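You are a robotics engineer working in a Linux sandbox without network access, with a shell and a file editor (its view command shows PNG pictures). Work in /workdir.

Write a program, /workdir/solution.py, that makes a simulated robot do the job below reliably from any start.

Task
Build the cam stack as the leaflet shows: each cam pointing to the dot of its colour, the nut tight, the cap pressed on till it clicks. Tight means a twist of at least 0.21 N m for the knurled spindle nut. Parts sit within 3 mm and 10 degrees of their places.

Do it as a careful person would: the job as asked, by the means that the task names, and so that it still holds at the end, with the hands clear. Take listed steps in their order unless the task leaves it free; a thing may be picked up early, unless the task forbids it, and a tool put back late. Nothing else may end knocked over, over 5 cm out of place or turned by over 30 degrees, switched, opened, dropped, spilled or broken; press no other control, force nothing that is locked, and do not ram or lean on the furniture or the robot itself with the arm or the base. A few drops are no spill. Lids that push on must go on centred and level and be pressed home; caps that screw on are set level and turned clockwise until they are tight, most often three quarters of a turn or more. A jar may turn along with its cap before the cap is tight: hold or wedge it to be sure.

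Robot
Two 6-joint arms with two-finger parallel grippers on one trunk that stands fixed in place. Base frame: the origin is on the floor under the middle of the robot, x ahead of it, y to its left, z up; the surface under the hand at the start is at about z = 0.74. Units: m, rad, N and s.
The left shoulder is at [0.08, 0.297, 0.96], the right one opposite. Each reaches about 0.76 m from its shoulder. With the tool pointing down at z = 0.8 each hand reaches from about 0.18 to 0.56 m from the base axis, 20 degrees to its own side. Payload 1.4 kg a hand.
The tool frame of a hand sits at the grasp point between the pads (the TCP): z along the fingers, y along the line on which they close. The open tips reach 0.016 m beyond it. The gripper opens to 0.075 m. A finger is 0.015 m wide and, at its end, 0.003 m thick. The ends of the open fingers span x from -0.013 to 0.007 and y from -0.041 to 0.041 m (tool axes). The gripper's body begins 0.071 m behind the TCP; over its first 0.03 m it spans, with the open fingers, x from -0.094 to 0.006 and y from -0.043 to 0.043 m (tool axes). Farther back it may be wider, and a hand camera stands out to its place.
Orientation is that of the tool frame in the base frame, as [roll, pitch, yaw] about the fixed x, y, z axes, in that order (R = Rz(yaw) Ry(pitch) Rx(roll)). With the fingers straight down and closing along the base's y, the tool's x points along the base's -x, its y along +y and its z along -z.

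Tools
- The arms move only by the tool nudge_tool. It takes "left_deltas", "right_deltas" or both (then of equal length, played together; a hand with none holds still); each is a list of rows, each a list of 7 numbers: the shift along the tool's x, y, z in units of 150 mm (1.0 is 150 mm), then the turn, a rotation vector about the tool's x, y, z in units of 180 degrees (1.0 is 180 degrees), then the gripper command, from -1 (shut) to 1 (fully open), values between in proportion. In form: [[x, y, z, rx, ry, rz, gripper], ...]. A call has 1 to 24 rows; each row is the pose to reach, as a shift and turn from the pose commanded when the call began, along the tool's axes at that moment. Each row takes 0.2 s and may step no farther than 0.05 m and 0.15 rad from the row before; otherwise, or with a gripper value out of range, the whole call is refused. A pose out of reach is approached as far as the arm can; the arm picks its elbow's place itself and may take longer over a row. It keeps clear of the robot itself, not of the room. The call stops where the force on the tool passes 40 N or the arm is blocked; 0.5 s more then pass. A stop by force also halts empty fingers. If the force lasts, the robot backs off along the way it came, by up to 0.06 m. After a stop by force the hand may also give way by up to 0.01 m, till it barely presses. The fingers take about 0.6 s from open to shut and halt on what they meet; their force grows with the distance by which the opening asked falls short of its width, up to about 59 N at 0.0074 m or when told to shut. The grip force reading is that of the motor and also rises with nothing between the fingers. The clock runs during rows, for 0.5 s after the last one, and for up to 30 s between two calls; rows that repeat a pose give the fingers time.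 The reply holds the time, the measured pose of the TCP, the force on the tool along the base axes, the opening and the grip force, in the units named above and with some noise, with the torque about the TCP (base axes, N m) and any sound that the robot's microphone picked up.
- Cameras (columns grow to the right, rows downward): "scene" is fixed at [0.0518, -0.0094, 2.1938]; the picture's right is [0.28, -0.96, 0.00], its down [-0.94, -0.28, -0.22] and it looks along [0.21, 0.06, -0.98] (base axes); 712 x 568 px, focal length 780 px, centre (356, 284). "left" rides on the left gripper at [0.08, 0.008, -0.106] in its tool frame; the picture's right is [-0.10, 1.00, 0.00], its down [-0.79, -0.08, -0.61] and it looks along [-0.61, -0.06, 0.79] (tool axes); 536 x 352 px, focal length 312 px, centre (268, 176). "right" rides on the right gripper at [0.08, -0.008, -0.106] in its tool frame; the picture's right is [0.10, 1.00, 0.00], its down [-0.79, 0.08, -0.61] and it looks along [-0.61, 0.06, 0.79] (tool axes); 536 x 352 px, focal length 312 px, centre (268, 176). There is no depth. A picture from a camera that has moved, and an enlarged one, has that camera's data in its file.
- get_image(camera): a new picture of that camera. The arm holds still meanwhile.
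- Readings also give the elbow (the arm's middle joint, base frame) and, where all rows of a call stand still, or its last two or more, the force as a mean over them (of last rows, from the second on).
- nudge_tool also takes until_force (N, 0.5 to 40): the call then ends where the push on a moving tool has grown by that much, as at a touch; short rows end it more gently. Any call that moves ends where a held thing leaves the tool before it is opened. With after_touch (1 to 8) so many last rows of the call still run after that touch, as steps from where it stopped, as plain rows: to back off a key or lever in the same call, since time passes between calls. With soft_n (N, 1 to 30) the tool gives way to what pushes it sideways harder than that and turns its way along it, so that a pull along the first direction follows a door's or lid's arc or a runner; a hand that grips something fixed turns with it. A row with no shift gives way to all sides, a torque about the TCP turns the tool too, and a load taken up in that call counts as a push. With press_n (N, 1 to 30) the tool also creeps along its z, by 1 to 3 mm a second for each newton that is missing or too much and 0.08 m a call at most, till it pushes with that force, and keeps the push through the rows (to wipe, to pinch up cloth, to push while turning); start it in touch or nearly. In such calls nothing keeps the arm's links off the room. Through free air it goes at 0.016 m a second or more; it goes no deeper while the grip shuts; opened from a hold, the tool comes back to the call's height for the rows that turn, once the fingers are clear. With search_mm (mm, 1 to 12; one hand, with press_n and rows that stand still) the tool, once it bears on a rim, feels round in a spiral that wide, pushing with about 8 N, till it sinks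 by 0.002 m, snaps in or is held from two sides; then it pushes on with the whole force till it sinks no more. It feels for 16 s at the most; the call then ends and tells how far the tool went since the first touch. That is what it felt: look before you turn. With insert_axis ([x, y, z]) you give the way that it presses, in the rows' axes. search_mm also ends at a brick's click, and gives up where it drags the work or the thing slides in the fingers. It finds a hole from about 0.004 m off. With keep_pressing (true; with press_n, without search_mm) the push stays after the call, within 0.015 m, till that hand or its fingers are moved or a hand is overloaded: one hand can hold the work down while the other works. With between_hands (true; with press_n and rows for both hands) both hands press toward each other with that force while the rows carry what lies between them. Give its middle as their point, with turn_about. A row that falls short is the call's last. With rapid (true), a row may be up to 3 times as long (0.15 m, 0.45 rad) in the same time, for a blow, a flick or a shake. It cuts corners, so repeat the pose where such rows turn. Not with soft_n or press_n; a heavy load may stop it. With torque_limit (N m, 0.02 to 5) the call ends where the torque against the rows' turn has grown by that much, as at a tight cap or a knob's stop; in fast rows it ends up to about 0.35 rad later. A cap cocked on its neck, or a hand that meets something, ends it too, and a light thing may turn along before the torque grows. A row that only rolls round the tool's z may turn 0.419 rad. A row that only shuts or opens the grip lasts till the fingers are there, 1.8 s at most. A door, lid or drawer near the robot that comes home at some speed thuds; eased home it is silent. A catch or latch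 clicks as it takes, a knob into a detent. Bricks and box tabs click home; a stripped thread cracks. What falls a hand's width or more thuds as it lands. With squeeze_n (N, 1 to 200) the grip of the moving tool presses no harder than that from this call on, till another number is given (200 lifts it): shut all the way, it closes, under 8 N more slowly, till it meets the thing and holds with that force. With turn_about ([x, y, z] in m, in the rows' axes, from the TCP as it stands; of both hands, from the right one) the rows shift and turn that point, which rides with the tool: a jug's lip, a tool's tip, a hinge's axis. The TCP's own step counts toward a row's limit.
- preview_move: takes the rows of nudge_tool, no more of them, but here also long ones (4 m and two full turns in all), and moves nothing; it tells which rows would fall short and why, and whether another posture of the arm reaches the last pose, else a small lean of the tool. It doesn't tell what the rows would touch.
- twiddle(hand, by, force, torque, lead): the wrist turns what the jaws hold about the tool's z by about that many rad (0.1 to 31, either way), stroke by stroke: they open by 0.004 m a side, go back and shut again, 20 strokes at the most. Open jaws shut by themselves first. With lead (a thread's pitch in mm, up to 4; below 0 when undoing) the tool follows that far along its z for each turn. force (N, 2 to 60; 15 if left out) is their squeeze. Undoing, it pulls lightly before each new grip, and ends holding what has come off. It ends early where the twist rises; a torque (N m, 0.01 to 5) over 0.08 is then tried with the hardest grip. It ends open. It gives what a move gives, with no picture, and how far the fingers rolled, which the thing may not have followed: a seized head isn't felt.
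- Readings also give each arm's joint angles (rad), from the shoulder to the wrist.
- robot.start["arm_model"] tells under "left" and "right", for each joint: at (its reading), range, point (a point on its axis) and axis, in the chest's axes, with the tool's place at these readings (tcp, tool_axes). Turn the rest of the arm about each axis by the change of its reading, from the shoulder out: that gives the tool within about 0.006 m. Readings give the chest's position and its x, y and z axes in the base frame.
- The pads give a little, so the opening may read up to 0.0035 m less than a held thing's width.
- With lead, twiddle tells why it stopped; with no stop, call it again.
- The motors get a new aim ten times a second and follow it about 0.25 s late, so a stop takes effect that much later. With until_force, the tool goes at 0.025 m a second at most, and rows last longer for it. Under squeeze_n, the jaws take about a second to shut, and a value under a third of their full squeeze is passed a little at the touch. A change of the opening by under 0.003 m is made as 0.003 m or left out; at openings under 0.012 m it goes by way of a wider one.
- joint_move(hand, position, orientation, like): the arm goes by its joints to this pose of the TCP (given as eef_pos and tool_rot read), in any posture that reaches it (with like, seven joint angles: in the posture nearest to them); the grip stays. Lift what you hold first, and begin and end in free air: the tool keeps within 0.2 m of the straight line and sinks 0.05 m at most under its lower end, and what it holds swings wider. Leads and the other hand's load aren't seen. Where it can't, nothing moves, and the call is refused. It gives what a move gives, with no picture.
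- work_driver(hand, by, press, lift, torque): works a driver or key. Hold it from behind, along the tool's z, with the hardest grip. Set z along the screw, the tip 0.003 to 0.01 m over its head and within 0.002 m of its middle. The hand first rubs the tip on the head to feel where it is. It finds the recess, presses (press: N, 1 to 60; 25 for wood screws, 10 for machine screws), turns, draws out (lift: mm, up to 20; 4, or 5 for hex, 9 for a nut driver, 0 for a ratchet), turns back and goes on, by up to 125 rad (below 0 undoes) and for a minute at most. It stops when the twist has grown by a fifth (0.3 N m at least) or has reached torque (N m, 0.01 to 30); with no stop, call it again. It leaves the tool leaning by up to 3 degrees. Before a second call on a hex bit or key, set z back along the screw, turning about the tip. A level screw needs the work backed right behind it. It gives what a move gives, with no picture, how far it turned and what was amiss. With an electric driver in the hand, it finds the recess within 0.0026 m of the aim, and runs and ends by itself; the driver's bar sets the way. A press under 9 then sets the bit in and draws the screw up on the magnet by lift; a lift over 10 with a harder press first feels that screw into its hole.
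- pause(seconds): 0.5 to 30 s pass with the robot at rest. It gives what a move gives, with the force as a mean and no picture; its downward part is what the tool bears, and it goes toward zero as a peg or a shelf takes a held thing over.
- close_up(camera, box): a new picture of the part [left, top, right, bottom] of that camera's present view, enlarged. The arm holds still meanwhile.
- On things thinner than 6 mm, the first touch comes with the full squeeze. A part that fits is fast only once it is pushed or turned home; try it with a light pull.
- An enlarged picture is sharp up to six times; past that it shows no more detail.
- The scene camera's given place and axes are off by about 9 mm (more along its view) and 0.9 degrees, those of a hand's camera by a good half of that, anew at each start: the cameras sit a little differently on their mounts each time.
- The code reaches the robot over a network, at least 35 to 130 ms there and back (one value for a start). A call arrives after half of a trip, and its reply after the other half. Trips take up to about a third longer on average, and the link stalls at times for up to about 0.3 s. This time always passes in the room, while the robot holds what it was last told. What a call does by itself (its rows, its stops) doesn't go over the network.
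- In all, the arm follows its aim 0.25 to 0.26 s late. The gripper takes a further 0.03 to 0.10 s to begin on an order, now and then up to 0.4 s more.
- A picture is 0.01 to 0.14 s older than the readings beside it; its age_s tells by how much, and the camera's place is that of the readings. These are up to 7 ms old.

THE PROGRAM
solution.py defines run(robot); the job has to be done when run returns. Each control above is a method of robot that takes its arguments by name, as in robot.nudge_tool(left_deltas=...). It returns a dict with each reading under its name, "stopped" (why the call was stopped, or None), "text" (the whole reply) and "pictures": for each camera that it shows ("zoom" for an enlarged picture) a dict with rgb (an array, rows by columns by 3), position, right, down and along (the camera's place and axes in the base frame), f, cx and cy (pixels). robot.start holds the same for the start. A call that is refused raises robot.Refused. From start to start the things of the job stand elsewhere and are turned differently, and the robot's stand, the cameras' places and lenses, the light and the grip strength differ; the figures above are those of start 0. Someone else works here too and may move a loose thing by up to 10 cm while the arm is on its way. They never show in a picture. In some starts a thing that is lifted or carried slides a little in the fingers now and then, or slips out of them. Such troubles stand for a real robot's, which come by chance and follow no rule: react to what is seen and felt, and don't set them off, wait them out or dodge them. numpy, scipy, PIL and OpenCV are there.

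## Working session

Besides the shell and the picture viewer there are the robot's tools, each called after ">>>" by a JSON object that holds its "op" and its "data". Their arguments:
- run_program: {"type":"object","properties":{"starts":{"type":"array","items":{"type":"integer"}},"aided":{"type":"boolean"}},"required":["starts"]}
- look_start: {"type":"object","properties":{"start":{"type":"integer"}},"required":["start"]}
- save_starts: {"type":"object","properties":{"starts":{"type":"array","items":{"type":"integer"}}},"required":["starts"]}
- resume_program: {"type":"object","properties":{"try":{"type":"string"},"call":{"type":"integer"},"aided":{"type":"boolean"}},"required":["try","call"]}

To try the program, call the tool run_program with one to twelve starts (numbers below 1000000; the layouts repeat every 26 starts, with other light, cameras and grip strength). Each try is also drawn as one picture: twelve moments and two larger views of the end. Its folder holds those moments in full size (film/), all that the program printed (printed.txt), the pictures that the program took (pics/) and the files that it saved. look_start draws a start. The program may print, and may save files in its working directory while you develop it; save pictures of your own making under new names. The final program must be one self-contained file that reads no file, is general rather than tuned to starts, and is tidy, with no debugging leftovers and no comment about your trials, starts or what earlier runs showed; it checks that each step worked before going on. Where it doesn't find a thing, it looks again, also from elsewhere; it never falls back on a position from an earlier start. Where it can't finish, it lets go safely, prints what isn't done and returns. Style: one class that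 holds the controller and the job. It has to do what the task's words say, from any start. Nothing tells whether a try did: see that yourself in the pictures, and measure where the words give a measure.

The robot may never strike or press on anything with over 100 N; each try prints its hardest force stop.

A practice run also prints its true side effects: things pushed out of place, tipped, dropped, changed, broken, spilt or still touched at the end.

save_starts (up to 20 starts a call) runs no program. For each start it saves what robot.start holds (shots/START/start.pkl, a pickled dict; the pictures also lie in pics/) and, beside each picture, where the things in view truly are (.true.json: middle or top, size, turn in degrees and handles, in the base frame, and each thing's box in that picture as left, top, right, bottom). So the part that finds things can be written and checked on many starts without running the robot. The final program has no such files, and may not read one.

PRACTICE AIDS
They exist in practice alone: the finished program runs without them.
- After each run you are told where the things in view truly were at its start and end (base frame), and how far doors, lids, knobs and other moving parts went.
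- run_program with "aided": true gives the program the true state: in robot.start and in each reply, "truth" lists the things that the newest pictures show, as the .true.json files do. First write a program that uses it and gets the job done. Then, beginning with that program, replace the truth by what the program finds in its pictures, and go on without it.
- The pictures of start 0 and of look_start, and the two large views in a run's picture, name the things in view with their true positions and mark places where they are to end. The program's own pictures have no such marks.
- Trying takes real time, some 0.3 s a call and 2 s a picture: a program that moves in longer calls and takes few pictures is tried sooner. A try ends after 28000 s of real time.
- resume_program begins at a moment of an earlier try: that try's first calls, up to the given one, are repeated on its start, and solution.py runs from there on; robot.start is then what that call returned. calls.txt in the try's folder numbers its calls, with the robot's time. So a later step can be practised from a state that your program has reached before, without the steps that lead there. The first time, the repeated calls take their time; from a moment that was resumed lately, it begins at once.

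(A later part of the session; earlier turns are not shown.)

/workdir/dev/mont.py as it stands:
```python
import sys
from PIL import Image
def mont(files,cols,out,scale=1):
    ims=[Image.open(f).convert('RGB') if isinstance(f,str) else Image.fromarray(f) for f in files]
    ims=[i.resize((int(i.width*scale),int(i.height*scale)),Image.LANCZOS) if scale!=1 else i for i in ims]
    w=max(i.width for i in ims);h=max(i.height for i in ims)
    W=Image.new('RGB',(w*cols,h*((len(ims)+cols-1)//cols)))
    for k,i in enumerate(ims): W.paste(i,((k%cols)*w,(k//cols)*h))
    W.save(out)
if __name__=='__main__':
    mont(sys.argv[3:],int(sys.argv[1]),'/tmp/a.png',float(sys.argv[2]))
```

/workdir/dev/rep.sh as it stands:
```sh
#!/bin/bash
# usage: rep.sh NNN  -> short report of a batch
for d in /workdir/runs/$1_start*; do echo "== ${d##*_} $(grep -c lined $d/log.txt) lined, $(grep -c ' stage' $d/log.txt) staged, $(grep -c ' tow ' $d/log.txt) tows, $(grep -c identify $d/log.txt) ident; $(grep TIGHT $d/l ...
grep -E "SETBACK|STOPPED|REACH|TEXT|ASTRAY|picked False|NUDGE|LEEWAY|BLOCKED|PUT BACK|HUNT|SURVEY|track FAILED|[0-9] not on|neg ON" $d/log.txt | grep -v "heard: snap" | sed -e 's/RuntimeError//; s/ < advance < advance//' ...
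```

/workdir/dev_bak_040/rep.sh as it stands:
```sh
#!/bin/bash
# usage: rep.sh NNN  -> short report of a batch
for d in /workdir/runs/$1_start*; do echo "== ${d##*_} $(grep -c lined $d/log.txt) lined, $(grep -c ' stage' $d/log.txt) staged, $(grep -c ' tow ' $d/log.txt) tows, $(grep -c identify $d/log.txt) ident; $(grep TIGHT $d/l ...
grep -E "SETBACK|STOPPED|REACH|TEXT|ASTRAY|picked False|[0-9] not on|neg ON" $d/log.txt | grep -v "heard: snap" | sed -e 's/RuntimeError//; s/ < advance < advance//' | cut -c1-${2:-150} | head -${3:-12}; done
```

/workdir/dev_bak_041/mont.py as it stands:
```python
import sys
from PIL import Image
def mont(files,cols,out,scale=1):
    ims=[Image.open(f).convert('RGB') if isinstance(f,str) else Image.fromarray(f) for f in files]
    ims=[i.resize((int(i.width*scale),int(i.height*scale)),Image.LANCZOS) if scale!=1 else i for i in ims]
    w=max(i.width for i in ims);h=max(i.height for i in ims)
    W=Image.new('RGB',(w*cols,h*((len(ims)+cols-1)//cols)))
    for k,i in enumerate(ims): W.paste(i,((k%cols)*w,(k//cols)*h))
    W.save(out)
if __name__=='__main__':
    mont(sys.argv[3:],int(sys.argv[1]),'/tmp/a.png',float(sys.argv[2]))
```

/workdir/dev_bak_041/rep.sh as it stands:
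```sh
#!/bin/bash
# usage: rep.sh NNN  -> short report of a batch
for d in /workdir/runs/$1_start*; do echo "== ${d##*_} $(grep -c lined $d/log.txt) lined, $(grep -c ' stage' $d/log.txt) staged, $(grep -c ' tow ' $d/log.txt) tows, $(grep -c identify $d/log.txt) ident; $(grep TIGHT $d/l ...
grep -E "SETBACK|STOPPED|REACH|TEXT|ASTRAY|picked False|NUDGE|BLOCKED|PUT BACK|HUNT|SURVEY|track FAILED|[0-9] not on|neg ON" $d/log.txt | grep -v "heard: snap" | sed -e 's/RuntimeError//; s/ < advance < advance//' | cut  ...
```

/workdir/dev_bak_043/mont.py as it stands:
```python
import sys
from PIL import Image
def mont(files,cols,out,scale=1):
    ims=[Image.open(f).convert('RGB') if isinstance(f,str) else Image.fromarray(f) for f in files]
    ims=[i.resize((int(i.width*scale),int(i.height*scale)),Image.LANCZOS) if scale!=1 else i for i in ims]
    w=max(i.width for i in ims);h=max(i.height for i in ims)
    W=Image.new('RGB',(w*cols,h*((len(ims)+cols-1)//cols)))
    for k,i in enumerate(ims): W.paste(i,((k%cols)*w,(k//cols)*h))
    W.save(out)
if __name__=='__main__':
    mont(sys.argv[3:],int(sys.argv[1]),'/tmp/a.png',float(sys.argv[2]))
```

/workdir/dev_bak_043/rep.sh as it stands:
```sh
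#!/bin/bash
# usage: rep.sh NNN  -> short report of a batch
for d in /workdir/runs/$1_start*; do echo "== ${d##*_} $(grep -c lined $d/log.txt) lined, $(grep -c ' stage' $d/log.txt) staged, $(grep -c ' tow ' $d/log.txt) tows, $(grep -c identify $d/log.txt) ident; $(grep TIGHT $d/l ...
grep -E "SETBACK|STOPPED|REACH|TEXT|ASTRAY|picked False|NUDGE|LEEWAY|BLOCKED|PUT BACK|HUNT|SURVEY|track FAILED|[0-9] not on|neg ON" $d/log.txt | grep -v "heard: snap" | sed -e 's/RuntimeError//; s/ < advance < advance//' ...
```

>>> {"op": "run_program", "data": {"starts": [137,139,141,145,146,147,149,150,151,153,154,155]}}

```text
start 137: the program ran to its end; ended at 1187 s after 608 calls; force stops 0; side effects: none; picture: runs/045_start137/film.png
truly, at the start (base frame, m): spindle stand middle [0.553, 0.081, 0.826], turned 25.0 degrees; red cam middle [0.556, 0.312, 0.762], turned 71.0 degrees; brass spacer ring middle [0.503, -0.161, 0.762], turned -70.0 degrees; white cam middle [0.374, 0.361, 0.744], turned 79.0 degrees; brass spacer ring middle [0.545, -0.184, 0.762], turned -180.0 degrees; green cam middle [0.452, 0.28, 0.762], turned -175.0 degrees; brass spacer ring middle [0.523, -0.406, 0.744], turned 35.0 degrees; yellow cam middle [0.563, 0.223, 0.762], turned 20.0 degrees; brass spacer ring middle [0.622, -0.076, 0.744], turned 104.0 degrees; blue cam middle [0.557, 0.433, 0.762], turned 114.0 degrees; brass spacer ring middle [0.506, -0.329, 0.762], turned -76.0 degrees; orange cam middle [0.461, 0.215, 0.762], turned 106.0 degrees; bronze bearing sleeve middle [0.386, -0.306, 0.747], turned 160.0 degrees; knurled spindle nut middle [0.55, -0.251, 0.765], turned -90.0 degrees; black spindle cap middle [0.449, -0.376, 0.751], turned -124.0 degrees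; black parts board middle [0.508, 0.305, 0.749], turned -88.0 degrees
truly, at the end (base frame, m): spindle stand middle [0.384, 0.019, 0.826], turned 19.0 degrees; green cam middle [0.378, 0.017, 0.804], turned -161.0 degrees; yellow cam middle [0.39, 0.021, 0.822], turned 18.0 degrees; blue cam middle [0.382, 0.013, 0.84], turned -104.0 degrees; orange cam middle [0.38, 0.024, 0.858], turned 134.0 degrees; bronze bearing sleeve middle [0.384, 0.019, 0.885], turned -129.0 degrees; knurled spindle nut middle [0.384, 0.019, 0.87], turned -83.0 degrees; black spindle cap middle [0.384, 0.019, 0.907], turned -38.0 degrees; black parts board middle [0.508, 0.305, 0.749], turned -88.0 degrees; black parts board middle [0.51, -0.22, 0.749], turned -90.0 degrees
The cam stack is built.
stacked 14 real 1952

start 139: the program ran to its end; ended at 1229 s after 627 calls; force stops 0; side effects: none; picture: runs/045_start139/film.png
truly, at the start (base frame, m): spindle stand middle [0.431, -0.058, 0.826], turned -92.0 degrees; red cam middle [0.46, 0.212, 0.762], turned -52.0 degrees; brass spacer ring middle [0.385, -0.258, 0.762], turned -170.0 degrees; white cam middle [0.283, 0.05, 0.744], turned -79.0 degrees; brass spacer ring middle [0.321, -0.359, 0.762], turned -50.0 degrees; green cam middle [0.27, 0.299, 0.744], turned 166.0 degrees; brass spacer ring middle [0.241, -0.345, 0.752], turned 107.0 degrees; yellow cam middle [0.462, 0.116, 0.762], turned 19.0 degrees; brass spacer ring middle [0.557, -0.267, 0.744], turned -100.0 degrees; blue cam middle [0.461, 0.32, 0.762], turned 140.0 degrees; brass spacer ring middle [0.293, -0.511, 0.744], turned -1.0 degrees; orange cam middle [0.346, 0.171, 0.762], turned 143.0 degrees; bronze bearing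 sleeve middle [0.275, -0.416, 0.765], turned 114.0 degrees; knurled spindle nut middle [0.396, -0.355, 0.765], turned -85.0 degrees; black spindle cap middle [0.362, -0.433, 0.769], turned 14.0 degrees; black parts board middle [0.354, -0.328, 0.749], turned -85.0 degrees
truly, at the end (base frame, m): spindle stand middle [0.364, -0.009, 0.826], turned -94.0 degrees; red cam middle [0.357, -0.012, 0.768], turned -154.0 degrees; brass spacer ring middle [0.364, -0.009, 0.777], turned -82.0 degrees; white cam middle [0.369, -0.013, 0.786], turned -35.0 degrees; brass spacer ring middle [0.364, -0.009, 0.813], turned 48.0 degrees; green cam middle [0.364, -0.002, 0.804], turned 85.0 degrees; brass spacer ring middle [0.363, -0.009, 0.831], turned -91.0 degrees; yellow cam middle [0.363, -0.015, 0.822], turned -95.0 degrees; brass spacer ring middle [0.364, -0.009, 0.795], turned -45.0 degrees; blue cam middle [0.358, -0.005, 0.84], turned 142.0 degrees; brass spacer ring middle [0.364, -0.009, 0.849], turned 33.0 degrees; orange cam middle [0.37, -0.007, 0.858], turned 20.0 degrees; bronze bearing sleeve middle [0.364, -0.009, 0.885], turned -178.0 degrees; knurled spindle nut middle [0.364, -0.009, 0.87], turned -129.0 degrees; black spindle cap middle [0.364, -0.009, 0.907], turned 83.0 degrees; black parts board middle [0.354, -0.328, 0.749], turned -85.0 degrees
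The cam stack is built.
stacked 14 real 2115

start 141: the program ran to its end; ended at 1316 s after 719 calls; force stops 0; side effects: none; picture: runs/045_start141/film.png
truly, at the start (base frame, m): spindle stand middle [0.599, -0.031, 0.826], turned -20.0 degrees; red cam middle [0.619, 0.414, 0.762], turned -166.0 degrees; brass spacer ring middle [0.506, -0.185, 0.762], turned -94.0 degrees; white cam middle [0.423, 0.147, 0.744], turned 83.0 degrees; brass spacer ring middle [0.409, -0.386, 0.752], turned -100.0 degrees; green cam middle [0.572, 0.304, 0.762], turned -162.0 degrees; brass spacer ring middle [0.513, -0.421, 0.752], turned 175.0 degrees; yellow cam middle [0.645, 0.294, 0.762], turned -64.0 degrees; brass spacer ring middle [0.67, -0.166, 0.744], turned 92.0 degrees; blue cam middle [0.617, 0.482, 0.755], turned 0.0 degrees; brass spacer ring middle [0.471, -0.242, 0.762], turned 139.0 degrees; orange cam middle [0.487, 0.243, 0.744], turned -68.0 degrees; bronze bearing sleeve middle [0.449, -0.433, 0.747], turned -2.0 degrees; knurled spindle nut middle [0.572, -0.32, 0.765], turned -98.0 degrees; black spindle cap middle [0.465, -0.302, 0.769], turned 151.0 degrees; black parts board middle [0.537, -0.283, 0.749], turned -98.0 degrees
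truly, at the end (base frame, m): spindle stand middle [0.405, 0.018, 0.826], turned -23.0 degrees; red cam middle [0.406, 0.012, 0.768], turned -82.0 degrees; green cam middle [0.399, 0.021, 0.804], turned 156.0 degrees; yellow cam middle [0.411, 0.015, 0.822], turned -26.0 degrees; blue cam middle [0.4, 0.015, 0.84], turned -147.0 degrees; orange cam middle [0.405, 0.025, 0.858], turned 91.0 degrees; bronze bearing sleeve middle [0.405, 0.018, 0.885], turned 131.0 degrees; knurled spindle nut middle [0.405, 0.018, 0.87], turned -65.0 degrees; black spindle cap middle [0.405, 0.018, 0.907], turned -173.0 degrees; black parts board middle [0.537, -0.283, 0.749], turned -98.0 degrees; black parts board middle [0.595, 0.331, 0.749], turned -78.0 degrees
The cam stack is built.
stacked 14 real 2131

start 145: the program ran to its end; ended at 1414 s after 739 calls; force stops 0; side effects: none; picture: runs/045_start145/film.png
truly, at the start (base frame, m): spindle stand middle [0.469, 0.067, 0.826], turned 122.0 degrees; red cam middle [0.463, 0.434, 0.762], turned 68.0 degrees; brass spacer ring middle [0.367, -0.034, 0.752], turned -179.0 degrees; white cam middle [0.382, 0.372, 0.762], turned -95.0 degrees; brass spacer ring middle [0.463, -0.149, 0.762], turned -25.0 degrees; green cam middle [0.315, 0.413, 0.762], turned -70.0 degrees; brass spacer ring middle [0.408, -0.264, 0.762], turned -68.0 degrees; yellow cam middle [0.464, 0.344, 0.762], turned 17.0 degrees; brass spacer ring middle [0.552, -0.04, 0.744], turned 81.0 degrees; blue cam middle [0.466, 0.582, 0.744], turned -131.0 degrees; brass spacer ring middle [0.361, -0.353, 0.744], turned -43.0 degrees; orange cam middle [0.292, 0.305, 0.744], turned -48.0 degrees; bronze bearing sleeve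 middle [0.428, -0.33, 0.747], turned -1.0 degrees; black spindle cap middle [0.355, -0.191, 0.769], turned 87.0 degrees; black parts board middle [0.414, 0.43, 0.749], turned -92.0 degrees; duster middle [0.571, -0.434, 0.757], its own corners [[0.635, -0.503, 0.741], [0.671, -0.427, 0.749], [0.481, -0.388, 0.741], [0.51, -0.526, 0.741]], 27% lying open
truly, at the end (base frame, m): spindle stand middle [0.377, 0.058, 0.826], turned 118.0 degrees; green cam middle [0.38, 0.052, 0.804], turned -62.0 degrees; yellow cam middle [0.374, 0.064, 0.822], turned 117.0 degrees; blue cam middle [0.383, 0.058, 0.84], turned -5.0 degrees; orange cam middle [0.373, 0.053, 0.858], turned -127.0 degrees; bronze bearing sleeve middle [0.377, 0.058, 0.885], turned 80.0 degrees; knurled spindle nut middle [0.377, 0.058, 0.87], turned -81.0 degrees; black spindle cap middle [0.377, 0.058, 0.907], turned 112.0 degrees; black parts board middle [0.414, 0.429, 0.749], turned -92.0 degrees; black parts board middle [0.421, -0.169, 0.749], turned -89.0 degrees; duster middle [0.571, -0.434, 0.757], its own corners [[0.635, -0.503, 0.741], [0.671, -0.427, 0.749], [0.481, -0.388, 0.741], [0.51, -0.526, 0.741]], 27% lying open
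Setback: the nut is not tight.
The cam stack is built.
stacked 14 real 2283

start 146: the program ran to its end; ended at 1190 s after 635 calls; force stops 0; side effects: none; picture: runs/045_start146/film.png
truly, at the start (base frame, m): spindle stand middle [0.447, 0.05, 0.826], turned 133.0 degrees; red cam middle [0.508, 0.356, 0.762], turned 70.0 degrees; brass spacer ring middle [0.424, -0.105, 0.762], turned 10.0 degrees; white cam middle [0.323, 0.228, 0.744], turned -110.0 degrees; brass spacer ring middle [0.376, -0.194, 0.762], turned -32.0 degrees; green cam middle [0.373, 0.415, 0.762], turned -2.0 degrees; brass spacer ring middle [0.465, -0.317, 0.762], turned -90.0 degrees; yellow cam middle [0.512, 0.266, 0.762], turned 19.0 degrees; brass spacer ring middle [0.52, -0.058, 0.744], turned -53.0 degrees; blue cam middle [0.511, 0.44, 0.762], turned 44.0 degrees; brass spacer ring middle [0.418, -0.216, 0.762], turned 154.0 degrees; orange cam middle [0.387, 0.311, 0.762], turned -174.0 degrees; bronze bearing sleeve middle [0.323, -0.267, 0.747], turned -24.0 degrees; knurled spindle nut middle [0.502, -0.253, 0.765], turned -95.0 degrees; black spindle cap middle [0.484, -0.371, 0.751], turned 146.0 degrees; black parts board middle [0.46, 0.35, 0.749], turned -90.0 degrees
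truly, at the end (base frame, m): spindle stand middle [0.357, 0.021, 0.826], turned 134.0 degrees; red cam middle [0.359, 0.027, 0.768], turned 74.0 degrees; white cam middle [0.351, 0.02, 0.786], turned -167.0 degrees; green cam middle [0.361, 0.016, 0.804], turned -47.0 degrees; yellow cam middle [0.352, 0.026, 0.822], turned 133.0 degrees; blue cam middle [0.363, 0.023, 0.84], turned 11.0 degrees; orange cam middle [0.355, 0.015, 0.858], turned -111.0 degrees; bronze bearing sleeve middle [0.357, 0.021, 0.885], turned 87.0 degrees; knurled spindle nut middle [0.357, 0.021, 0.87], turned -83.0 degrees; black spindle cap middle [0.357, 0.021, 0.907], turned -99.0 degrees; black parts board middle [0.46, 0.35, 0.749], turned -90.0 degrees; black parts board middle [0.465, -0.218, 0.749], turned -95.0 degrees
The cam stack is built.
stacked 14 real 2005

start 147: the program ran to its end; ended at 1280 s after 676 calls; force stops 0; side effects: none; picture: runs/045_start147/film.png
truly, at the start (base frame, m): spindle stand middle [0.413, 0.085, 0.826], turned 123.0 degrees; red cam middle [0.508, 0.406, 0.762], turned 69.0 degrees; brass spacer ring middle [0.418, -0.069, 0.762], turned -89.0 degrees; white cam middle [0.338, 0.429, 0.744], turned 53.0 degrees; brass spacer ring middle [0.495, -0.36, 0.744], turned -49.0 degrees; green cam middle [0.327, 0.358, 0.744], turned 82.0 degrees; brass spacer ring middle [0.453, -0.331, 0.744], turned 4.0 degrees; yellow cam middle [0.512, 0.316, 0.762], turned 19.0 degrees; brass spacer ring middle [0.582, -0.059, 0.744], turned 29.0 degrees; blue cam middle [0.513, 0.547, 0.752], turned 155.0 degrees; brass spacer ring middle [0.46, -0.254, 0.762], turned -52.0 degrees; orange cam middle [0.424, 0.347,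 0.762], turned 119.0 degrees; bronze bearing sleeve middle [0.394, -0.138, 0.765], turned 175.0 degrees; knurled spindle nut middle [0.496, -0.198, 0.765], turned -93.0 degrees; black spindle cap middle [0.359, -0.263, 0.769], turned -46.0 degrees; black parts board middle [0.46, 0.4, 0.749], turned -90.0 degrees
truly, at the end (base frame, m): spindle stand middle [0.363, 0.06, 0.826], turned 120.0 degrees; white cam middle [0.356, 0.06, 0.786], turned 179.0 degrees; green cam middle [0.366, 0.054, 0.804], turned -60.0 degrees; yellow cam middle [0.36, 0.065, 0.822], turned 118.0 degrees; blue cam middle [0.369, 0.059, 0.84], turned -4.0 degrees; orange cam middle [0.359, 0.054, 0.858], turned -126.0 degrees; bronze bearing sleeve middle [0.363, 0.059, 0.885], turned 157.0 degrees; knurled spindle nut middle [0.363, 0.06, 0.87], turned -87.0 degrees; black spindle cap middle [0.363, 0.06, 0.907], turned 5.0 degrees; black parts board middle [0.46, 0.4, 0.749], turned -90.0 degrees; black parts board middle [0.458, -0.164, 0.749], turned -93.0 degrees
The cam stack is built.
stacked 14 real 2081

start 149: the program ran to its end; ended at 1353 s after 698 calls; force stops 0; side effects: none; picture: runs/045_start149/film.png
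truly, at the start (base frame, m): spindle stand middle [0.591, 0.131, 0.826], turned -70.0 degrees; red cam middle [0.556, 0.439, 0.762], turned 72.0 degrees; brass spacer ring middle [0.386, -0.089, 0.762], turned -127.0 degrees; white cam middle [0.43, 0.273, 0.744], turned -172.0 degrees; brass spacer ring middle [0.438, -0.344, 0.744], turned 110.0 degrees; green cam middle [0.478, 0.563, 0.76], turned -41.0 degrees; brass spacer ring middle [0.323, -0.212, 0.752], turned -90.0 degrees; yellow cam middle [0.567, 0.309, 0.762], turned 144.0 degrees; brass spacer ring middle [0.552, -0.072, 0.744], turned 141.0 degrees; blue cam middle [0.555, 0.523, 0.762], turned 46.0 degrees; brass spacer ring middle [0.315, -0.132, 0.744], turned -29.0 degrees; orange cam middle [0.385, 0.471, 0.744], turned -121.0 degrees; bronze bearing sleeve middle [0.486, -0.277, 0.765], turned -22.0 degrees; knurled spindle nut middle [0.474, -0.191, 0.765], turned -90.0 degrees; black spindle cap middle [0.428, -0.234, 0.769], turned -87.0 degrees; black parts board middle [0.508, 0.43, 0.749], turned -88.0 degrees
truly, at the end (base frame, m): spindle stand middle [0.356, 0.05, 0.826], turned -76.0 degrees; red cam middle [0.352, 0.046, 0.768], turned -136.0 degrees; white cam middle [0.362, 0.049, 0.786], turned -16.0 degrees; green cam middle [0.355, 0.057, 0.804], turned 103.0 degrees; yellow cam middle [0.357, 0.044, 0.822], turned -78.0 degrees; blue cam middle [0.35, 0.053, 0.84], turned 160.0 degrees; orange cam middle [0.361, 0.054, 0.858], turned 38.0 degrees; bronze bearing sleeve middle [0.356, 0.05, 0.885], turned 83.0 degrees; knurled spindle nut middle [0.356, 0.05, 0.87], turned -93.0 degrees; black spindle cap middle [0.356, 0.05, 0.907], turned -49.0 degrees; black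 parts board middle [0.508, 0.428, 0.749], turned -87.0 degrees; black parts board middle [0.434, -0.16, 0.749], turned -90.0 degrees
The cam stack is built.
stacked 14 real 2120

start 150: the program ran to its end; ended at 3173 s after 1221 calls; force stops 0; side effects: none; picture: runs/045_start150/film.png
truly, at the start (base frame, m): spindle stand middle [0.505, 0.072, 0.826], turned 131.0 degrees; red cam middle [0.558, 0.356, 0.762], turned 70.0 degrees; brass spacer ring middle [0.52, -0.16, 0.762], turned -116.0 degrees; white cam middle [0.386, 0.284, 0.744], turned 73.0 degrees; brass spacer ring middle [0.503, -0.268, 0.762], turned -14.0 degrees; green cam middle [0.413, 0.423, 0.762], turned 168.0 degrees; brass spacer ring middle [0.394, -0.26, 0.744], turned -92.0 degrees; yellow cam middle [0.562, 0.266, 0.762], turned 19.0 degrees; brass spacer ring middle [0.59, -0.064, 0.744], turned -75.0 degrees; blue cam middle [0.561, 0.441, 0.762], turned 44.0 degrees; brass spacer ring middle [0.435, -0.36, 0.752], turned -77.0 degrees; orange cam middle [0.457, 0.337, 0.762], turned 113.0 degrees; bronze bearing sleeve middle [0.549, -0.202, 0.765], turned -36.0 degrees; knurled spindle nut middle [0.55, -0.251, 0.765], turned -90.0 degrees; black spindle cap middle [0.541, -0.385, 0.751], turned -86.0 degrees; black parts board middle [0.51, 0.35, 0.749], turned -90.0 degrees
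truly, at the end (base frame, m): spindle stand middle [0.372, 0.023, 0.826], turned 133.0 degrees; red cam middle [0.374, 0.029, 0.768], turned 72.0 degrees; white cam middle [0.365, 0.021, 0.786], turned -165.0 degrees; green cam middle [0.376, 0.018, 0.804], turned -47.0 degrees; yellow cam middle [0.367, 0.027, 0.822], turned 131.0 degrees; blue cam middle [0.378, 0.024, 0.84], turned 9.0 degrees; orange cam middle [0.369, 0.017, 0.858], turned -113.0 degrees; bronze bearing sleeve middle [0.372, 0.023, 0.885], turned -8.0 degrees; knurled spindle nut middle [0.372, 0.023, 0.87], turned -72.0 degrees; black spindle cap middle [0.372, 0.023, 0.907], turned -72.0 degrees; black parts board middle [0.51, 0.35, 0.749], turned -90.0 degrees; black parts board middle [0.51, -0.22, 0.749], turned -90.0 degrees
Setback: the yellow could not be picked up.
Setback: the yellow could not be picked up.
Setback: the yellow could not be picked up.
Setback: the yellow could not be picked up.
Setback: the yellow could not be picked up.
The cam stack is built.
stacked 14 real 3288

start 151: the program ran to its end; ended at 1203 s after 657 calls; force stops 0; side effects: none; picture: runs/045_start151/film.png
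truly, at the start (base frame, m): spindle stand middle [0.577, -0.014, 0.826], turned -73.0 degrees; red cam middle [0.563, 0.296, 0.762], turned 70.0 degrees; brass spacer ring middle [0.427, -0.187, 0.762], turned 156.0 degrees; white cam middle [0.472, 0.25, 0.762], turned -67.0 degrees; brass spacer ring middle [0.501, -0.462, 0.744], turned -94.0 degrees; green cam middle [0.483, 0.136, 0.744], turned -2.0 degrees; brass spacer ring middle [0.334, -0.188, 0.752], turned -76.0 degrees; yellow cam middle [0.562, 0.184, 0.762], turned 135.0 degrees; brass spacer ring middle [0.545, -0.156, 0.762], turned 93.0 degrees; blue cam middle [0.566, 0.381, 0.762], turned 44.0 degrees; brass spacer ring middle [0.426, -0.426, 0.744], turned 85.0 degrees; orange cam middle [0.47, 0.361, 0.762], turned 122.0 degrees; bronze bearing sleeve middle [0.344, -0.262, 0.765], turned -73.0 degrees; knurled spindle nut middle [0.477, -0.273, 0.765], turned -95.0 degrees; black spindle cap middle [0.489, -0.332, 0.769], turned -4.0 degrees; black parts board middle [0.44, -0.238, 0.749], turned -95.0 degrees
truly, at the end (base frame, m): spindle stand middle [0.379, 0.011, 0.826], turned -71.0 degrees; red cam middle [0.375, 0.006, 0.768], turned -131.0 degrees; brass spacer ring middle [0.379, 0.011, 0.777], turned -150.0 degrees; white cam middle [0.386, 0.009, 0.786], turned -11.0 degrees; green cam middle [0.377, 0.017, 0.804], turned 106.0 degrees; brass spacer ring middle [0.379, 0.011, 0.795], turned 73.0 degrees; yellow cam middle [0.381, 0.004, 0.822], turned -75.0 degrees; blue cam middle [0.373, 0.012, 0.84], turned 165.0 degrees; orange cam middle [0.384, 0.015, 0.858], turned 44.0 degrees; bronze bearing sleeve middle [0.379, 0.01, 0.885], turned -13.0 degrees; knurled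 spindle nut middle [0.379, 0.011, 0.87], turned -138.0 degrees; black spindle cap middle [0.379, 0.011, 0.907], turned 52.0 degrees; black parts board middle [0.44, -0.238, 0.749], turned -95.0 degrees; black parts board middle [0.515, 0.29, 0.749], turned -90.0 degrees
The cam stack is built.
stacked 14 real 2019

start 153: the program ran to its end; ended at 1253 s after 641 calls; force stops 0; side effects: none; picture: runs/045_start153/film.png
truly, at the start (base frame, m): spindle stand middle [0.595, 0.042, 0.826], turned 79.0 degrees; red cam middle [0.55, 0.295, 0.762], turned 32.0 degrees; brass spacer ring middle [0.463, -0.065, 0.762], turned -9.0 degrees; white cam middle [0.427, 0.096, 0.744], turned 157.0 degrees; brass spacer ring middle [0.402, -0.246, 0.762], turned -104.0 degrees; green cam middle [0.465, 0.381, 0.762], turned 49.0 degrees; brass spacer ring middle [0.438, -0.197, 0.762], turned 179.0 degrees; yellow cam middle [0.56, 0.154, 0.762], turned -134.0 degrees; brass spacer ring middle [0.694, -0.082, 0.744], turned -14.0 degrees; blue cam middle [0.388, 0.38, 0.756], turned 144.0 degrees; brass spacer ring middle [0.494, -0.379, 0.744], turned 152.0 degrees; orange cam middle [0.423, 0.252, 0.762], turned 85.0 degrees; bronze bearing sleeve middle [0.453, -0.147, 0.765], turned 135.0 degrees; knurled spindle nut middle [0.538, -0.234, 0.765], turned -100.0 degrees; black spindle cap middle [0.499, -0.322, 0.769], turned -101.0 degrees; black parts board middle [0.507, 0.26, 0.749], turned -83.0 degrees
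truly, at the end (base frame, m): spindle stand middle [0.46, 0.013, 0.826], turned 73.0 degrees; red cam middle [0.466, 0.014, 0.768], turned 13.0 degrees; brass spacer ring middle [0.46, 0.013, 0.777], turned -7.0 degrees; white cam middle [0.456, 0.018, 0.786], turned 132.0 degrees; brass spacer ring middle [0.46, 0.013, 0.813], turned -65.0 degrees; green cam middle [0.458, 0.007, 0.804], turned -107.0 degrees; brass spacer ring middle [0.46, 0.013, 0.795], turned 178.0 degrees; yellow cam middle [0.462, 0.019, 0.822], turned 72.0 degrees; brass spacer ring middle [0.46, 0.013, 0.849], turned -134.0 degrees; blue cam middle [0.464, 0.008, 0.84], turned -50.0 degrees; brass spacer ring middle [0.46, 0.013, 0.831], turned -176.0 degrees; orange cam middle [0.454, 0.012, 0.858], turned -170.0 degrees; bronze bearing sleeve middle [0.46, 0.013, 0.885], turned 112.0 degrees; knurled spindle nut middle [0.46, 0.013, 0.87], turned -96.0 degrees; black spindle cap middle [0.46, 0.013, 0.907], turned -57.0 degrees; black parts board middle [0.507, 0.26, 0.749], turned -83.0 degrees
The cam stack is built.
stacked 14 real 1997

start 154: the program ran to its end; ended at 1474 s after 764 calls; force stops 0; side effects: none; picture: runs/045_start154/film.png
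truly, at the start (base frame, m): spindle stand middle [0.481, 0.033, 0.826], turned -8.0 degrees; red cam middle [0.558, 0.306, 0.762], turned 69.0 degrees; brass spacer ring middle [0.403, -0.213, 0.744], turned -11.0 degrees; white cam middle [0.449, 0.15, 0.744], turned -11.0 degrees; brass spacer ring middle [0.388, -0.323, 0.744], turned 121.0 degrees; green cam middle [0.373, 0.213, 0.744], turned 170.0 degrees; brass spacer ring middle [0.488, -0.397, 0.752], turned -2.0 degrees; yellow cam middle [0.562, 0.216, 0.762], turned 19.0 degrees; brass spacer ring middle [0.615, -0.157, 0.762], turned 172.0 degrees; blue cam middle [0.558, 0.441, 0.756], turned 129.0 degrees; brass spacer ring middle [0.575, -0.407, 0.752], turned 13.0 degrees; orange cam middle [0.435, 0.385, 0.762], turned 6.0 degrees; bronze bearing sleeve middle [0.421, -0.376, 0.765], turned 47.0 degrees; knurled spindle nut middle [0.555, -0.293, 0.765], turned -92.0 degrees; black spindle cap middle [0.471, -0.448, 0.751], turned 35.0 degrees; black parts board middle [0.516, -0.26, 0.749], turned -92.0 degrees
truly, at the end (base frame, m): spindle stand middle [0.354, 0.007, 0.826], turned -12.0 degrees; red cam middle [0.355, 0.001, 0.768], turned -73.0 degrees; brass spacer ring middle [0.354, 0.007, 0.777], turned 36.0 degrees; white cam middle [0.358, 0.012, 0.786], turned 48.0 degrees; green cam middle [0.347, 0.008, 0.804], turned 168.0 degrees; yellow cam middle [0.36, 0.006, 0.822], turned -12.0 degrees; brass spacer ring middle [0.354, 0.007, 0.795], turned -147.0 degrees; blue cam middle [0.349, 0.003, 0.84], turned -135.0 degrees; orange cam middle [0.352, 0.013, 0.858], turned 103.0 degrees; bronze bearing sleeve middle [0.354, 0.007, 0.885], turned 65.0 degrees; knurled spindle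 nut middle [0.354, 0.007, 0.87], turned -79.0 degrees; black spindle cap middle [0.354, 0.007, 0.907], turned 104.0 degrees; black parts board middle [0.516, -0.26, 0.749], turned -92.0 degrees; black parts board middle [0.51, 0.3, 0.749], turned -90.0 degrees
Setback: the blue could not be picked up.
The cam stack is built.
stacked 14 real 2284

start 155: the program ran to its end; ended at 1284 s after 629 calls; force stops 0; side effects: none; picture: runs/045_start155/film.png
truly, at the start (base frame, m): spindle stand middle [0.509, -0.023, 0.826], turned 19.0 degrees; red cam middle [0.551, 0.265, 0.762], turned 67.0 degrees; brass spacer ring middle [0.409, -0.218, 0.762], turned 102.0 degrees; white cam middle [0.372, 0.281, 0.744], turned 25.0 degrees; brass spacer ring middle [0.326, -0.391, 0.744], turned -168.0 degrees; green cam middle [0.415, 0.203, 0.762], turned 158.0 degrees; brass spacer ring middle [0.375, -0.257, 0.762], turned -169.0 degrees; yellow cam middle [0.551, 0.175, 0.762], turned 16.0 degrees; brass spacer ring middle [0.529, -0.163, 0.752], turned -7.0 degrees; blue cam middle [0.558, 0.349, 0.762], turned 41.0 degrees; brass spacer ring middle [0.529, -0.474, 0.744], turned -32.0 degrees; orange cam middle [0.446, 0.11, 0.744], turned 8.0 degrees; bronze bearing sleeve middle [0.36, -0.336, 0.765], turned 124.0 degrees; knurled spindle nut middle [0.493, -0.329, 0.765], turned -100.0 degrees; black spindle cap middle [0.444, -0.38, 0.769], turned 71.0 degrees; black parts board middle [0.459, -0.292, 0.749], turned -100.0 degrees
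truly, at the end (base frame, m): spindle stand middle [0.37, -0.01, 0.826], turned 4.0 degrees; red cam middle [0.374, -0.015, 0.768], turned -56.0 degrees; brass spacer ring middle [0.37, -0.01, 0.777], turned 127.0 degrees; white cam middle [0.373, -0.004, 0.786], turned 64.0 degrees; brass spacer ring middle [0.37, -0.01, 0.813], turned -140.0 degrees; green cam middle [0.364, -0.01, 0.804], turned -176.0 degrees; brass spacer ring middle [0.37, -0.009, 0.795], turned -156.0 degrees; yellow cam middle [0.377, -0.009, 0.822], turned 4.0 degrees; blue cam middle [0.367, -0.015, 0.84], turned -119.0 degrees; orange cam middle [0.367, -0.004, 0.858], turned 120.0 degrees; bronze bearing sleeve middle [0.37, -0.009, 0.885], turned 156.0 degrees; knurled spindle nut middle [0.37, -0.01, 0.87], turned -84.0 degrees; black spindle cap middle [0.37, -0.01, 0.907], turned 117.0 degrees; black parts board middle [0.459, -0.292, 0.749], turned -100.0 degrees; black parts board middle [0.503, 0.261, 0.749], turned -93.0 degrees
The cam stack is built.
stacked 14 real 2155
```

```bash
cd /workdir/dev; ./rep.sh 045 130 6; cd ../runs; echo; grep -v "learn" 045_start150/log.txt | awk '$1>=255 && $1<=420' | cut -c1-150 | head -64
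```

```text
== start137 25 lined, 0 staged, 2 tows, 15 ident; TIGHTENED 0.31 idle 0.09 left lean 3 
  60    track FAILED
== start139 25 lined, 1 staged, 1 tows, 17 ident; TIGHTENED 0.37 idle 0.10 right lean 3 
 176 HUNT green
== start141 25 lined, 3 staged, 1 tows, 24 ident; TIGHTENED 0.33 idle 0.12 left lean 6 
 459  NUDGE cam left cost 0.4 tilt -0 [482.4 246.6 744.5] [-38.4   5.4   0. ]
== start145 26 lined, 2 staged, 1 tows, 25 ident; TIGHTENED 0.05 idle 0.09 left lean 0 TIGHTENED 0.34 idle 0.09 left lean 0 
 450  NUDGE cam left cost 0.4 tilt -0 [278.2 311.6 744.5] [-38.2   4.4   0. ]
 645 SETBACK ('the nut is not tight') check_step
== start146 26 lined, 2 staged, 1 tows, 17 ident; TIGHTENED 0.36 idle 0.11 left lean 3 
== start147 25 lined, 2 staged, 1 tows, 24 ident; TIGHTENED 0.34 idle 0.10 left lean 0 
 354  NUDGE cam left cost 1.0 tilt -0 [519.5 551.4 753.6] [-11.5  36.6   0. ]
 373  NUDGE cam left cost 1.2 tilt 15 [523.  549.3 753.6] [-3.  38.7  0. ]
 387  NUDGE cam left cost 1.5 tilt 15 [526.8 556.2 744.5] [-14.8  35.8   0. ]
== start149 25 lined, 3 staged, 1 tows, 25 ident; TIGHTENED 0.35 idle 0.09 left lean 3 
 125  NUDGE cam left cost 0.3 tilt -0 [443.7 271.4 744.5] [-15.7 -35.4   0. ]
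 457  NUDGE cam left cost 0.5 tilt -0 [391.6 480.2 744.5] [-35.6   7.8   0. ]
== start150 25 lined, 3 staged, 1 tows, 156 ident; TIGHTENED 0.33 idle 0.09 left lean 3 
 315 HUNT yellow
 323 HUNT yellow
 331 HUNT yellow
 339 HUNT yellow
 347 HUNT yellow
 355 HUNT yellow
== start151 26 lined, 1 staged, 1 tows, 18 ident; TIGHTENED 0.32 idle 0.10 left lean 3 
 201  NUDGE cam left cost 0.4 tilt -0 [467.9 142.7 744.5] [ -3.9 -38.7   0. ]
== start153 26 lined, 1 staged, 1 tows, 18 ident; TIGHTENED 0.36 idle 0.11 left lean 12 
== start154 26 lined, 3 staged, 1 tows, 38 ident; TIGHTENED 0.35 idle 0.10 right lean 3 
 128  NUDGE cam left cost 0.5 tilt -0 [461.3 130.2 744.5] [ -5.3 -38.2   0. ]
 263  picked False width 48.0 
 358  NUDGE cam left cost 2.0 tilt 30 [595.3 416.4 758.8] [-15.3  35.6   0. ]
 376  NUDGE cam left cost 1.5 tilt 30 [596.7 426.6 753.6] [-8.7 37.4  0. ]
 402  picked False width 48.0 
 412 SETBACK ('the blue could not be picked up') fetch
== start155 27 lined, 1 staged, 1 tows, 25 ident; TIGHTENED 0.36 idle 0.09 right lean 3 
 406  NUDGE cam left cost 0.4 tilt -0 [435.8 108.9 744.5] [  4.2 -36.9   0. ]

 255   slid to 117.0 [0.2 -2.0 0.6|-0.2 -0.3 0.1] F 2.6
 256   slid to 102.4 [1.6 -0.8 1.7|-0.5 -0.3 -0.1] F 1.9
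 262 ON SPINDLE green 0.69 [-0.3 0.2 -1.2|-0.0 0.1 0.1]
 262 DONE green t 526
 262 neg not on spindle ring 0.18 [-0.1 0.1 5.0|-0.1 -0.1 0.0]
 265   identify cam 0.24 ring 0.76 sleeve 0.36 nut 0.32 cap 0.18 [ 5.7  8.  -0.5] tilt 1
 266  pick ring right  cost 2.5 tilt 16 span 24 elbow 2.24 [ 381.4 -266.4  744.5]
 268    refit ring 0.80 [0.3 0.1 -1.2|-0.1 0.3 -1.6]
 270   eased [0.9 0.1 0.4|-0.1 -0.1 -0.1]
 270   centred [0.9 0.0 0.5|-0.1 -0.1 -0.1]
 271   shut 22.7 pad [ 379.3 -266.   747.9] F [-4.7, -2.1, 2.4]
 271   gripped [-0.8 -0.4 14.8]
 273    refit ring 0.88 [1.1 0.0 0.5|-0.3 0.1 0.6]
 273  picked True width 22.7 [-2.  -0.  14.7]
 273  place ring right slant 16 [-2.  -0.  14.7]
 275    refit ring 0.81 [0.6 0.6 -0.7|0.4 -0.3 -0.3]
 277   lined 3 [-0.0 -1.1 1.8|-0.3 1.3 -2.4]
 278   slid to 167.5 [1.4 -0.4 -2.5|-0.5 -0.0 0.1] F 1.6
 279   slid to 131.0 [2.6 0.5 1.8|0.2 -0.2 -0.3] F 3.2
 280    refit ring 0.66 [0.0 -0.0 -0.1|-0.3 -0.1 0.8]
 284   lined 5 [0.1 -0.3 -1.6|0.2 0.3 -1.8]
 285   slid to 117.0 [0.2 1.9 0.9|0.3 -0.4 0.4] F 2.4
 286   slid to 97.6 [1.8 -0.1 1.0|0.3 -0.1 -0.4] F 3.6
 292 ON SPINDLE ring 0.71 [-0.3 0.1 -0.4|-0.1 -0.0 -0.2]
 292 DONE ring t 579
 292 neg not on spindle yellow 0.11 [-0.0 -0.0 0.3|0.0 0.1 -0.8]
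 295   identify cam 0.81 ring 0.34 sleeve 0.30 nut 0.30 cap 0.00 [ 4.1 -0.  -1.1] tilt 1
 296  pick cam left  cost 5.5 tilt 16 span 36 elbow 1.11 [563.9 247.3 762.5]
 298    refit cam 0.85 [-0.2 3.2 0.8|0.9 0.2 -0.2]
 300   eased [3.4 -0.9 2.3|0.1 -0.8 -0.0]
 302   centred [-1.2 -0.8 -0.8|0.2 -0.1 -0.5]
 303   shut 34.6 pad [563.3 249.7 765.1] F [4.0, 0.0, 1.6]
 303   gripped [ 1.5  0.8 13.4]
 305    refit cam 0.75 [0.2 0.2 0.5|0.1 0.4 -0.7]
 305  picked True width 34.6 [ 1.3  0.3 13. ]
 305  stage
 315   identify cam 0.74 ring 0.25 sleeve 0.20 nut 0.18 cap 0.01 [2.1 4.9 2.1] tilt 5
 315 HUNT yellow
 319   identify cam 0.78 ring 0.27 sleeve 0.19 nut 0.22 cap 0.00 [-1.2 -3.6  0.3] tilt 1
 323   identify cam 0.74 ring 0.25 sleeve 0.21 nut 0.21 cap 0.01 [1.2 3.9 2.2] tilt 5
 323 HUNT yellow
 327   identify cam 0.77 ring 0.28 sleeve 0.38 nut 0.27 cap 0.00 [-0.7 -3.7  0.3] tilt 1
 331   identify cam 0.76 ring 0.25 sleeve 0.22 nut 0.18 cap 0.01 [1.7 3.8 2.2] tilt 5
 331 HUNT yellow
 335   identify cam 0.77 ring 0.32 sleeve 0.19 nut 0.27 cap 0.00 [-1.2 -3.5  0.4] tilt 1
 339   identify cam 0.76 ring 0.25 sleeve 0.20 nut 0.21 cap 0.01 [1.6 4.2 2.2] tilt 5
 339 HUNT yellow
 343   identify cam 0.77 ring 0.27 sleeve 0.18 nut 0.28 cap 0.00 [-1.2 -4.   0.5] tilt 1
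 347   identify cam 0.76 ring 0.22 sleeve 0.19 nut 0.20 cap 0.01 [1.5 4.4 2.4] tilt 6
 347 HUNT yellow
 351   identify cam 0.78 ring 0.35 sleeve 0.22 nut 0.27 cap 0.00 [-1.  -4.   0.4] tilt 1
 355   identify cam 0.75 ring 0.28 sleeve 0.20 nut 0.17 cap 0.01 [1.9 4.2 2.2] tilt 5
 355 HUNT yellow
 359   identify cam 0.77 ring 0.36 sleeve 0.18 nut 0.26 cap 0.00 [-1.3 -3.8  0.3] tilt 1
 363   identify cam 0.74 ring 0.27 sleeve 0.19 nut 0.19 cap 0.01 [1.6 4.4 2.2] tilt 5
 363 HUNT yellow
 367   identify cam 0.77 ring 0.28 sleeve 0.50 nut 0.27 cap 0.00 [-1.  -4.5  0.4] tilt 1
 371   identify cam 0.75 ring 0.29 sleeve 0.20 nut 0.19 cap 0.01 [1.8 4.3 2.2] tilt 5
 371 HUNT yellow
 375   identify cam 0.78 ring 0.34 sleeve 0.44 nut 0.25 cap 0.00 [-1.  -4.1  0.3] tilt 1
 379   identify cam 0.78 ring 0.25 sleeve 0.18 nut 0.18 cap 0.02 [1.7 4.1 2. ] tilt 5
 379 HUNT yellow
 383   identify cam 0.77 ring 0.20 sleeve 0.18 nut 0.24 cap 0.00 [-1.4 -3.9  0.4] tilt 1
 387   identify cam 0.75 ring 0.25 sleeve 0.20 nut 0.20 cap 0.00 [1.8 4.  2.3] tilt 5
```

```bash
cd /workdir/dev; sed -n 232,279p v3.py; sed -n 302,368p v3.py; cd ../runs; python3 ../dev/mont.py 3 0.8 045_start150/d0295_ident.jpg 045_start150/d0315_ident.jpg 045_start150/d0319_ident.jpg; grep -v "learn" 045_start150/log.txt | awk '$1>=800 && $1<=900' | grep -B6 -A8 "pick cam" | cut -c1-130 | head -30
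```

```text
        hull = cv2.convexHull(np.rint(np.clip(self.project(view, points), -9999, 9999)).astype(np.int32))
        cv2.fillPoly(mask, [hull], 1)
        if grow:
            cv2.polylines(mask, [hull], True, int(grow > 0), 2 * abs(grow) + 1)
        return mask > 0

    def blobs(self, view):
        """Spots that stand out from the table and the boards by their colour, or merely by being dark."""
        tint, light = self.chroma(view.smooth) - view.arm.cast, view.smooth.mean(axis=2)
        vivid = np.hypot(tint[..., 0] - 0.04, tint[..., 1] - np.clip(tint[..., 1], 0, 0.2)) > 0.11 + 3 / light
        on_board, near_board = np.zeros((2, *light.shape), bool)
        for board in self.boards:
            corners = apply(board, np.array(list(itertools.product((1, -1), repeat=3))) * BOARD)
            on_board |= self.silhouette(view, corners[::2], -3)
            near_board |= self.silhouette(view, corners, 3)
        free = view.free.copy()
        for share in np.arange(0, 1, 0.2):
            layer = self.assembly.points[np.abs(self.assembly.points[:, 2] / PIN_TOP - share - 0.1) < 0.12]
            free &= ~self.silhouette(view, apply(self.stand, layer), 3)
        bright, dark = np.zeros((2, *light.shape), bool)
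        for region in (on_board & free, ~near_board & free):
            plain = (region & ~vivid).astype(np.float32)
            usual = cv2.blur(light * plain, (45, 45)) / (cv2.blur(plain, (45, 45)) + 1e-4)
            bright |= region & (light > np.where(near_board | (tint[..., 1] > 0.07), 1.3, 1.0) * usual + 8)
            dark |= region & (light < 0.75 * usual - 2)
        ground = near_board | ((tint[..., 1] > 0.09) & ~vivid)
        whole = cv2.erode(view.free.astype(np.uint8), np.ones((5, 5)), borderValue=0) > 0
        spots = []
        for mask, merely_dark in (((vivid & free) | bright, False), (dark, True)):
            mask = cv2.morphologyEx(mask.astype(np.uint8), cv2.MORPH_CLOSE, np.ones((3, 3)))
            _, labels, stats, _ = cv2.connectedComponentsWithStats(mask)
            for k in np.flatnonzero(stats[1:, 4] > 12) + 1:
                left, top, width, height, area = stats[k]
                point = self.on_plane(view, [left + (width - 1) / 2, top + (height - 1) / 2], TABLE + 0.016)
                scale = (point - view.pose[:3, 3]) @ view.pose[:3, 2] / view.f
                box = np.s_[max(top - 7, 0):top + height + 7, max(left - 7, 0):left + width + 7]
                pixels, size = np.nonzero(labels == k), max(width, height) * scale
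                if (0.009 < size < 0.1 and area * scale ** 2 > 25e-6 and whole[pixels].all()
                        and ground[box][(labels[box] != k) & free[box]].mean() > 0.6
                        and min(np.linalg.norm(point[:2] - SHOULDER[:2] * [1, side]) for side in (1, -1)) < 0.7):
                    spots.append(Record(view=view, point=point, size=size, dark=merely_dark, pixels=pixels,
                                        pale=bool(vivid[pixels].mean() < 0.3)))
        return spots

    def overhang(self, place):
        """How far the place lies outside the nearest board; below zero over one."""
        return min([(np.abs(apply(inverse(board), place)[:2]) - BOARD[:2]).max() for board in self.boards], default=1.0)

        best = max(guesses.values(), key=lambda guess: guess.merit * guess.kind.shape.span ** 0.25)
        return Record(**vars(best), guesses=guesses)

    @staticmethod
    def colour_match(name, tint):
        """How well a tint suits a colour of cam or a kind of part, from 0 to 1."""
        strength = np.linalg.norm(tint)
        if name in ('white', 'cap'):
            return 1 / (1 + (strength / 0.22) ** 4)
        if name in HUES:
            return np.exp(-(wrap(heading(tint) - HUES[name]) / (35 * DEG)) ** 2) / (1 + (0.2 / (strength + 1e-6)) ** 4)
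        return 1.0 if name == 'cam' else 1 - 0.25 / (1 + (strength / 0.11) ** 6)

    def tint_of(self, view, kind, pose):
        """The colour of the more vivid of the surfaces that a part shows."""
        points = kind.shape.points[self.visible(kind.shape, pose, view.pose[:3, 3])[0]]
        points = points[np.linalg.norm(points[:, :2], axis=1) > 0.9 * kind.radius] * [0.8, 0.8, 1]
        pixels = np.clip(np.rint(self.project(view, apply(pose, points))).astype(int), 0, view.size - 1)
        colours = view.smooth[pixels[:, 1], pixels[:, 0]]
        tints = self.chroma(colours[colours.max(axis=1) >= 0.6 * np.percentile(colours.max(axis=1), 80)]) - view.arm.cast
        strength = np.linalg.norm(tints, axis=1)
        return np.median(tints[strength >= np.percentile(strength, 30)], axis=0)

    @staticmethod
    def middle(part):
        return apply(part.pose, part.kind.shape.middle)

    def note_part(self, part):
        """Enters a part in the list, in place of whatever was thought to lie there."""
        self.parts = [other for other in self.parts if not self.overlap(part, other)] + [part]

    def overlap(self, part, other):
        apart = np.linalg.norm((self.middle(part) - self.middle(other))[:2])
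        return apart < 0.75 * (part.kind.shape.span + other.kind.shape.span)

    def list_parts(self, views):
        """Notes the loose parts that the views show, each from the view that shows it best."""
        spots = [spot for view in views for spot in self.blobs(view)]
        spots.sort(key=lambda spot: spot.dark + np.linalg.norm(spot.point - spot.view.pose[:3, 3]) - 2 * spot.size)
        parts, kept = [], []
        for spot in spots:
            sight = unit(spot.point - spot.view.pose[:3, 3])
            near = [part.merit for part in parts
                    if np.linalg.norm(np.cross(self.middle(part) - spot.point, sight)) < part.kind.shape.span + 0.003]
            if sum(near) < (0.55 if spot.dark else 0.7):
                names = ['ring', 'sleeve', 'nut'] + ['cam'] * int(spot.size > 0.022) + ['cap'] * spot.pale
                slack = 0.013 if spot.dark or spot.size > 0.06 else 0.008
                parts.append(self.identify(spot.view, spot.point, ['cap'] if spot.dark else names, slack, spot.pixels))
        for part in sorted(parts, key=lambda part: -part.merit):
            if part.merit > 0.3 and not any(self.overlap(part, other) for other in kept):
                kept.append(part)
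                self.note_part(part)

    def allot(self):
        """For each step that is still to do, the listed part that best suits it, or None."""
        names = ORDER[len(self.stacked):]
        suits = np.zeros((len(names), len(self.parts)))
        for (row, name), (column, part) in itertools.product(enumerate(names), enumerate(self.parts)):
            guess = part.guesses.get('cam' if name in DOTS else name)
            if guess is not None:
                suits[row, column] = guess.merit * (self.colour_match(name, guess.tint) if name in DOTS else 1)
        allotted = [None] * len(names)
        for row, column in zip(*linear_sum_assignment(-suits)):
            if suits[row, column] > 0.2:
                allotted[row] = part = self.parts[column]
                vars(part).update(vars(part.guesses['cam' if names[row] in DOTS else names[row]]))
        return allotted
 868 HUNT yellow
 872   identify cam 0.77 ring 0.24 sleeve 0.37 nut 0.25 cap 0.00 [-0.3 -4.8  0.5] tilt 1
 876   identify cam 0.76 ring 0.26 sleeve 0.20 nut 0.19 cap 0.01 [1.5 4.6 2.3] tilt 5
 876 HUNT yellow
 880   identify cam 0.79 ring 0.27 sleeve 0.36 nut 0.25 cap 0.00 [-0.6 -4.5  0.3] tilt 1
 884   identify cam 0.74 ring 0.25 sleeve 0.20 nut 0.22 cap 0.00 [0.9 4.2 2.3] tilt 6
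 885  pick cam right  cost 2.2 tilt -8 span 36 elbow 0.78 [360.5 158.6 744.5]
 887    refit cam 0.78 [1.0 -0.4 1.0|0.5 0.2 0.2]
 891   eased [-1.6 0.6 0.1|0.0 -0.0 0.1]
 893   centred [0.7 -0.9 0.7|-0.0 0.0 -0.2]
 894   shut 34.6 pad [363.5 156.7 748.7] F [-3.4, -6.9, 0.4]
 894   gripped [-2.  -0.8 14.7]
 896    refit cam 0.79 [-1.8 0.2 1.4|0.2 -0.2 0.3]
 896  picked True width 34.6 [-3.6 -0.  13. ]
 896  place yellow right slant -7 [-3.6 -0.  13. ]
```

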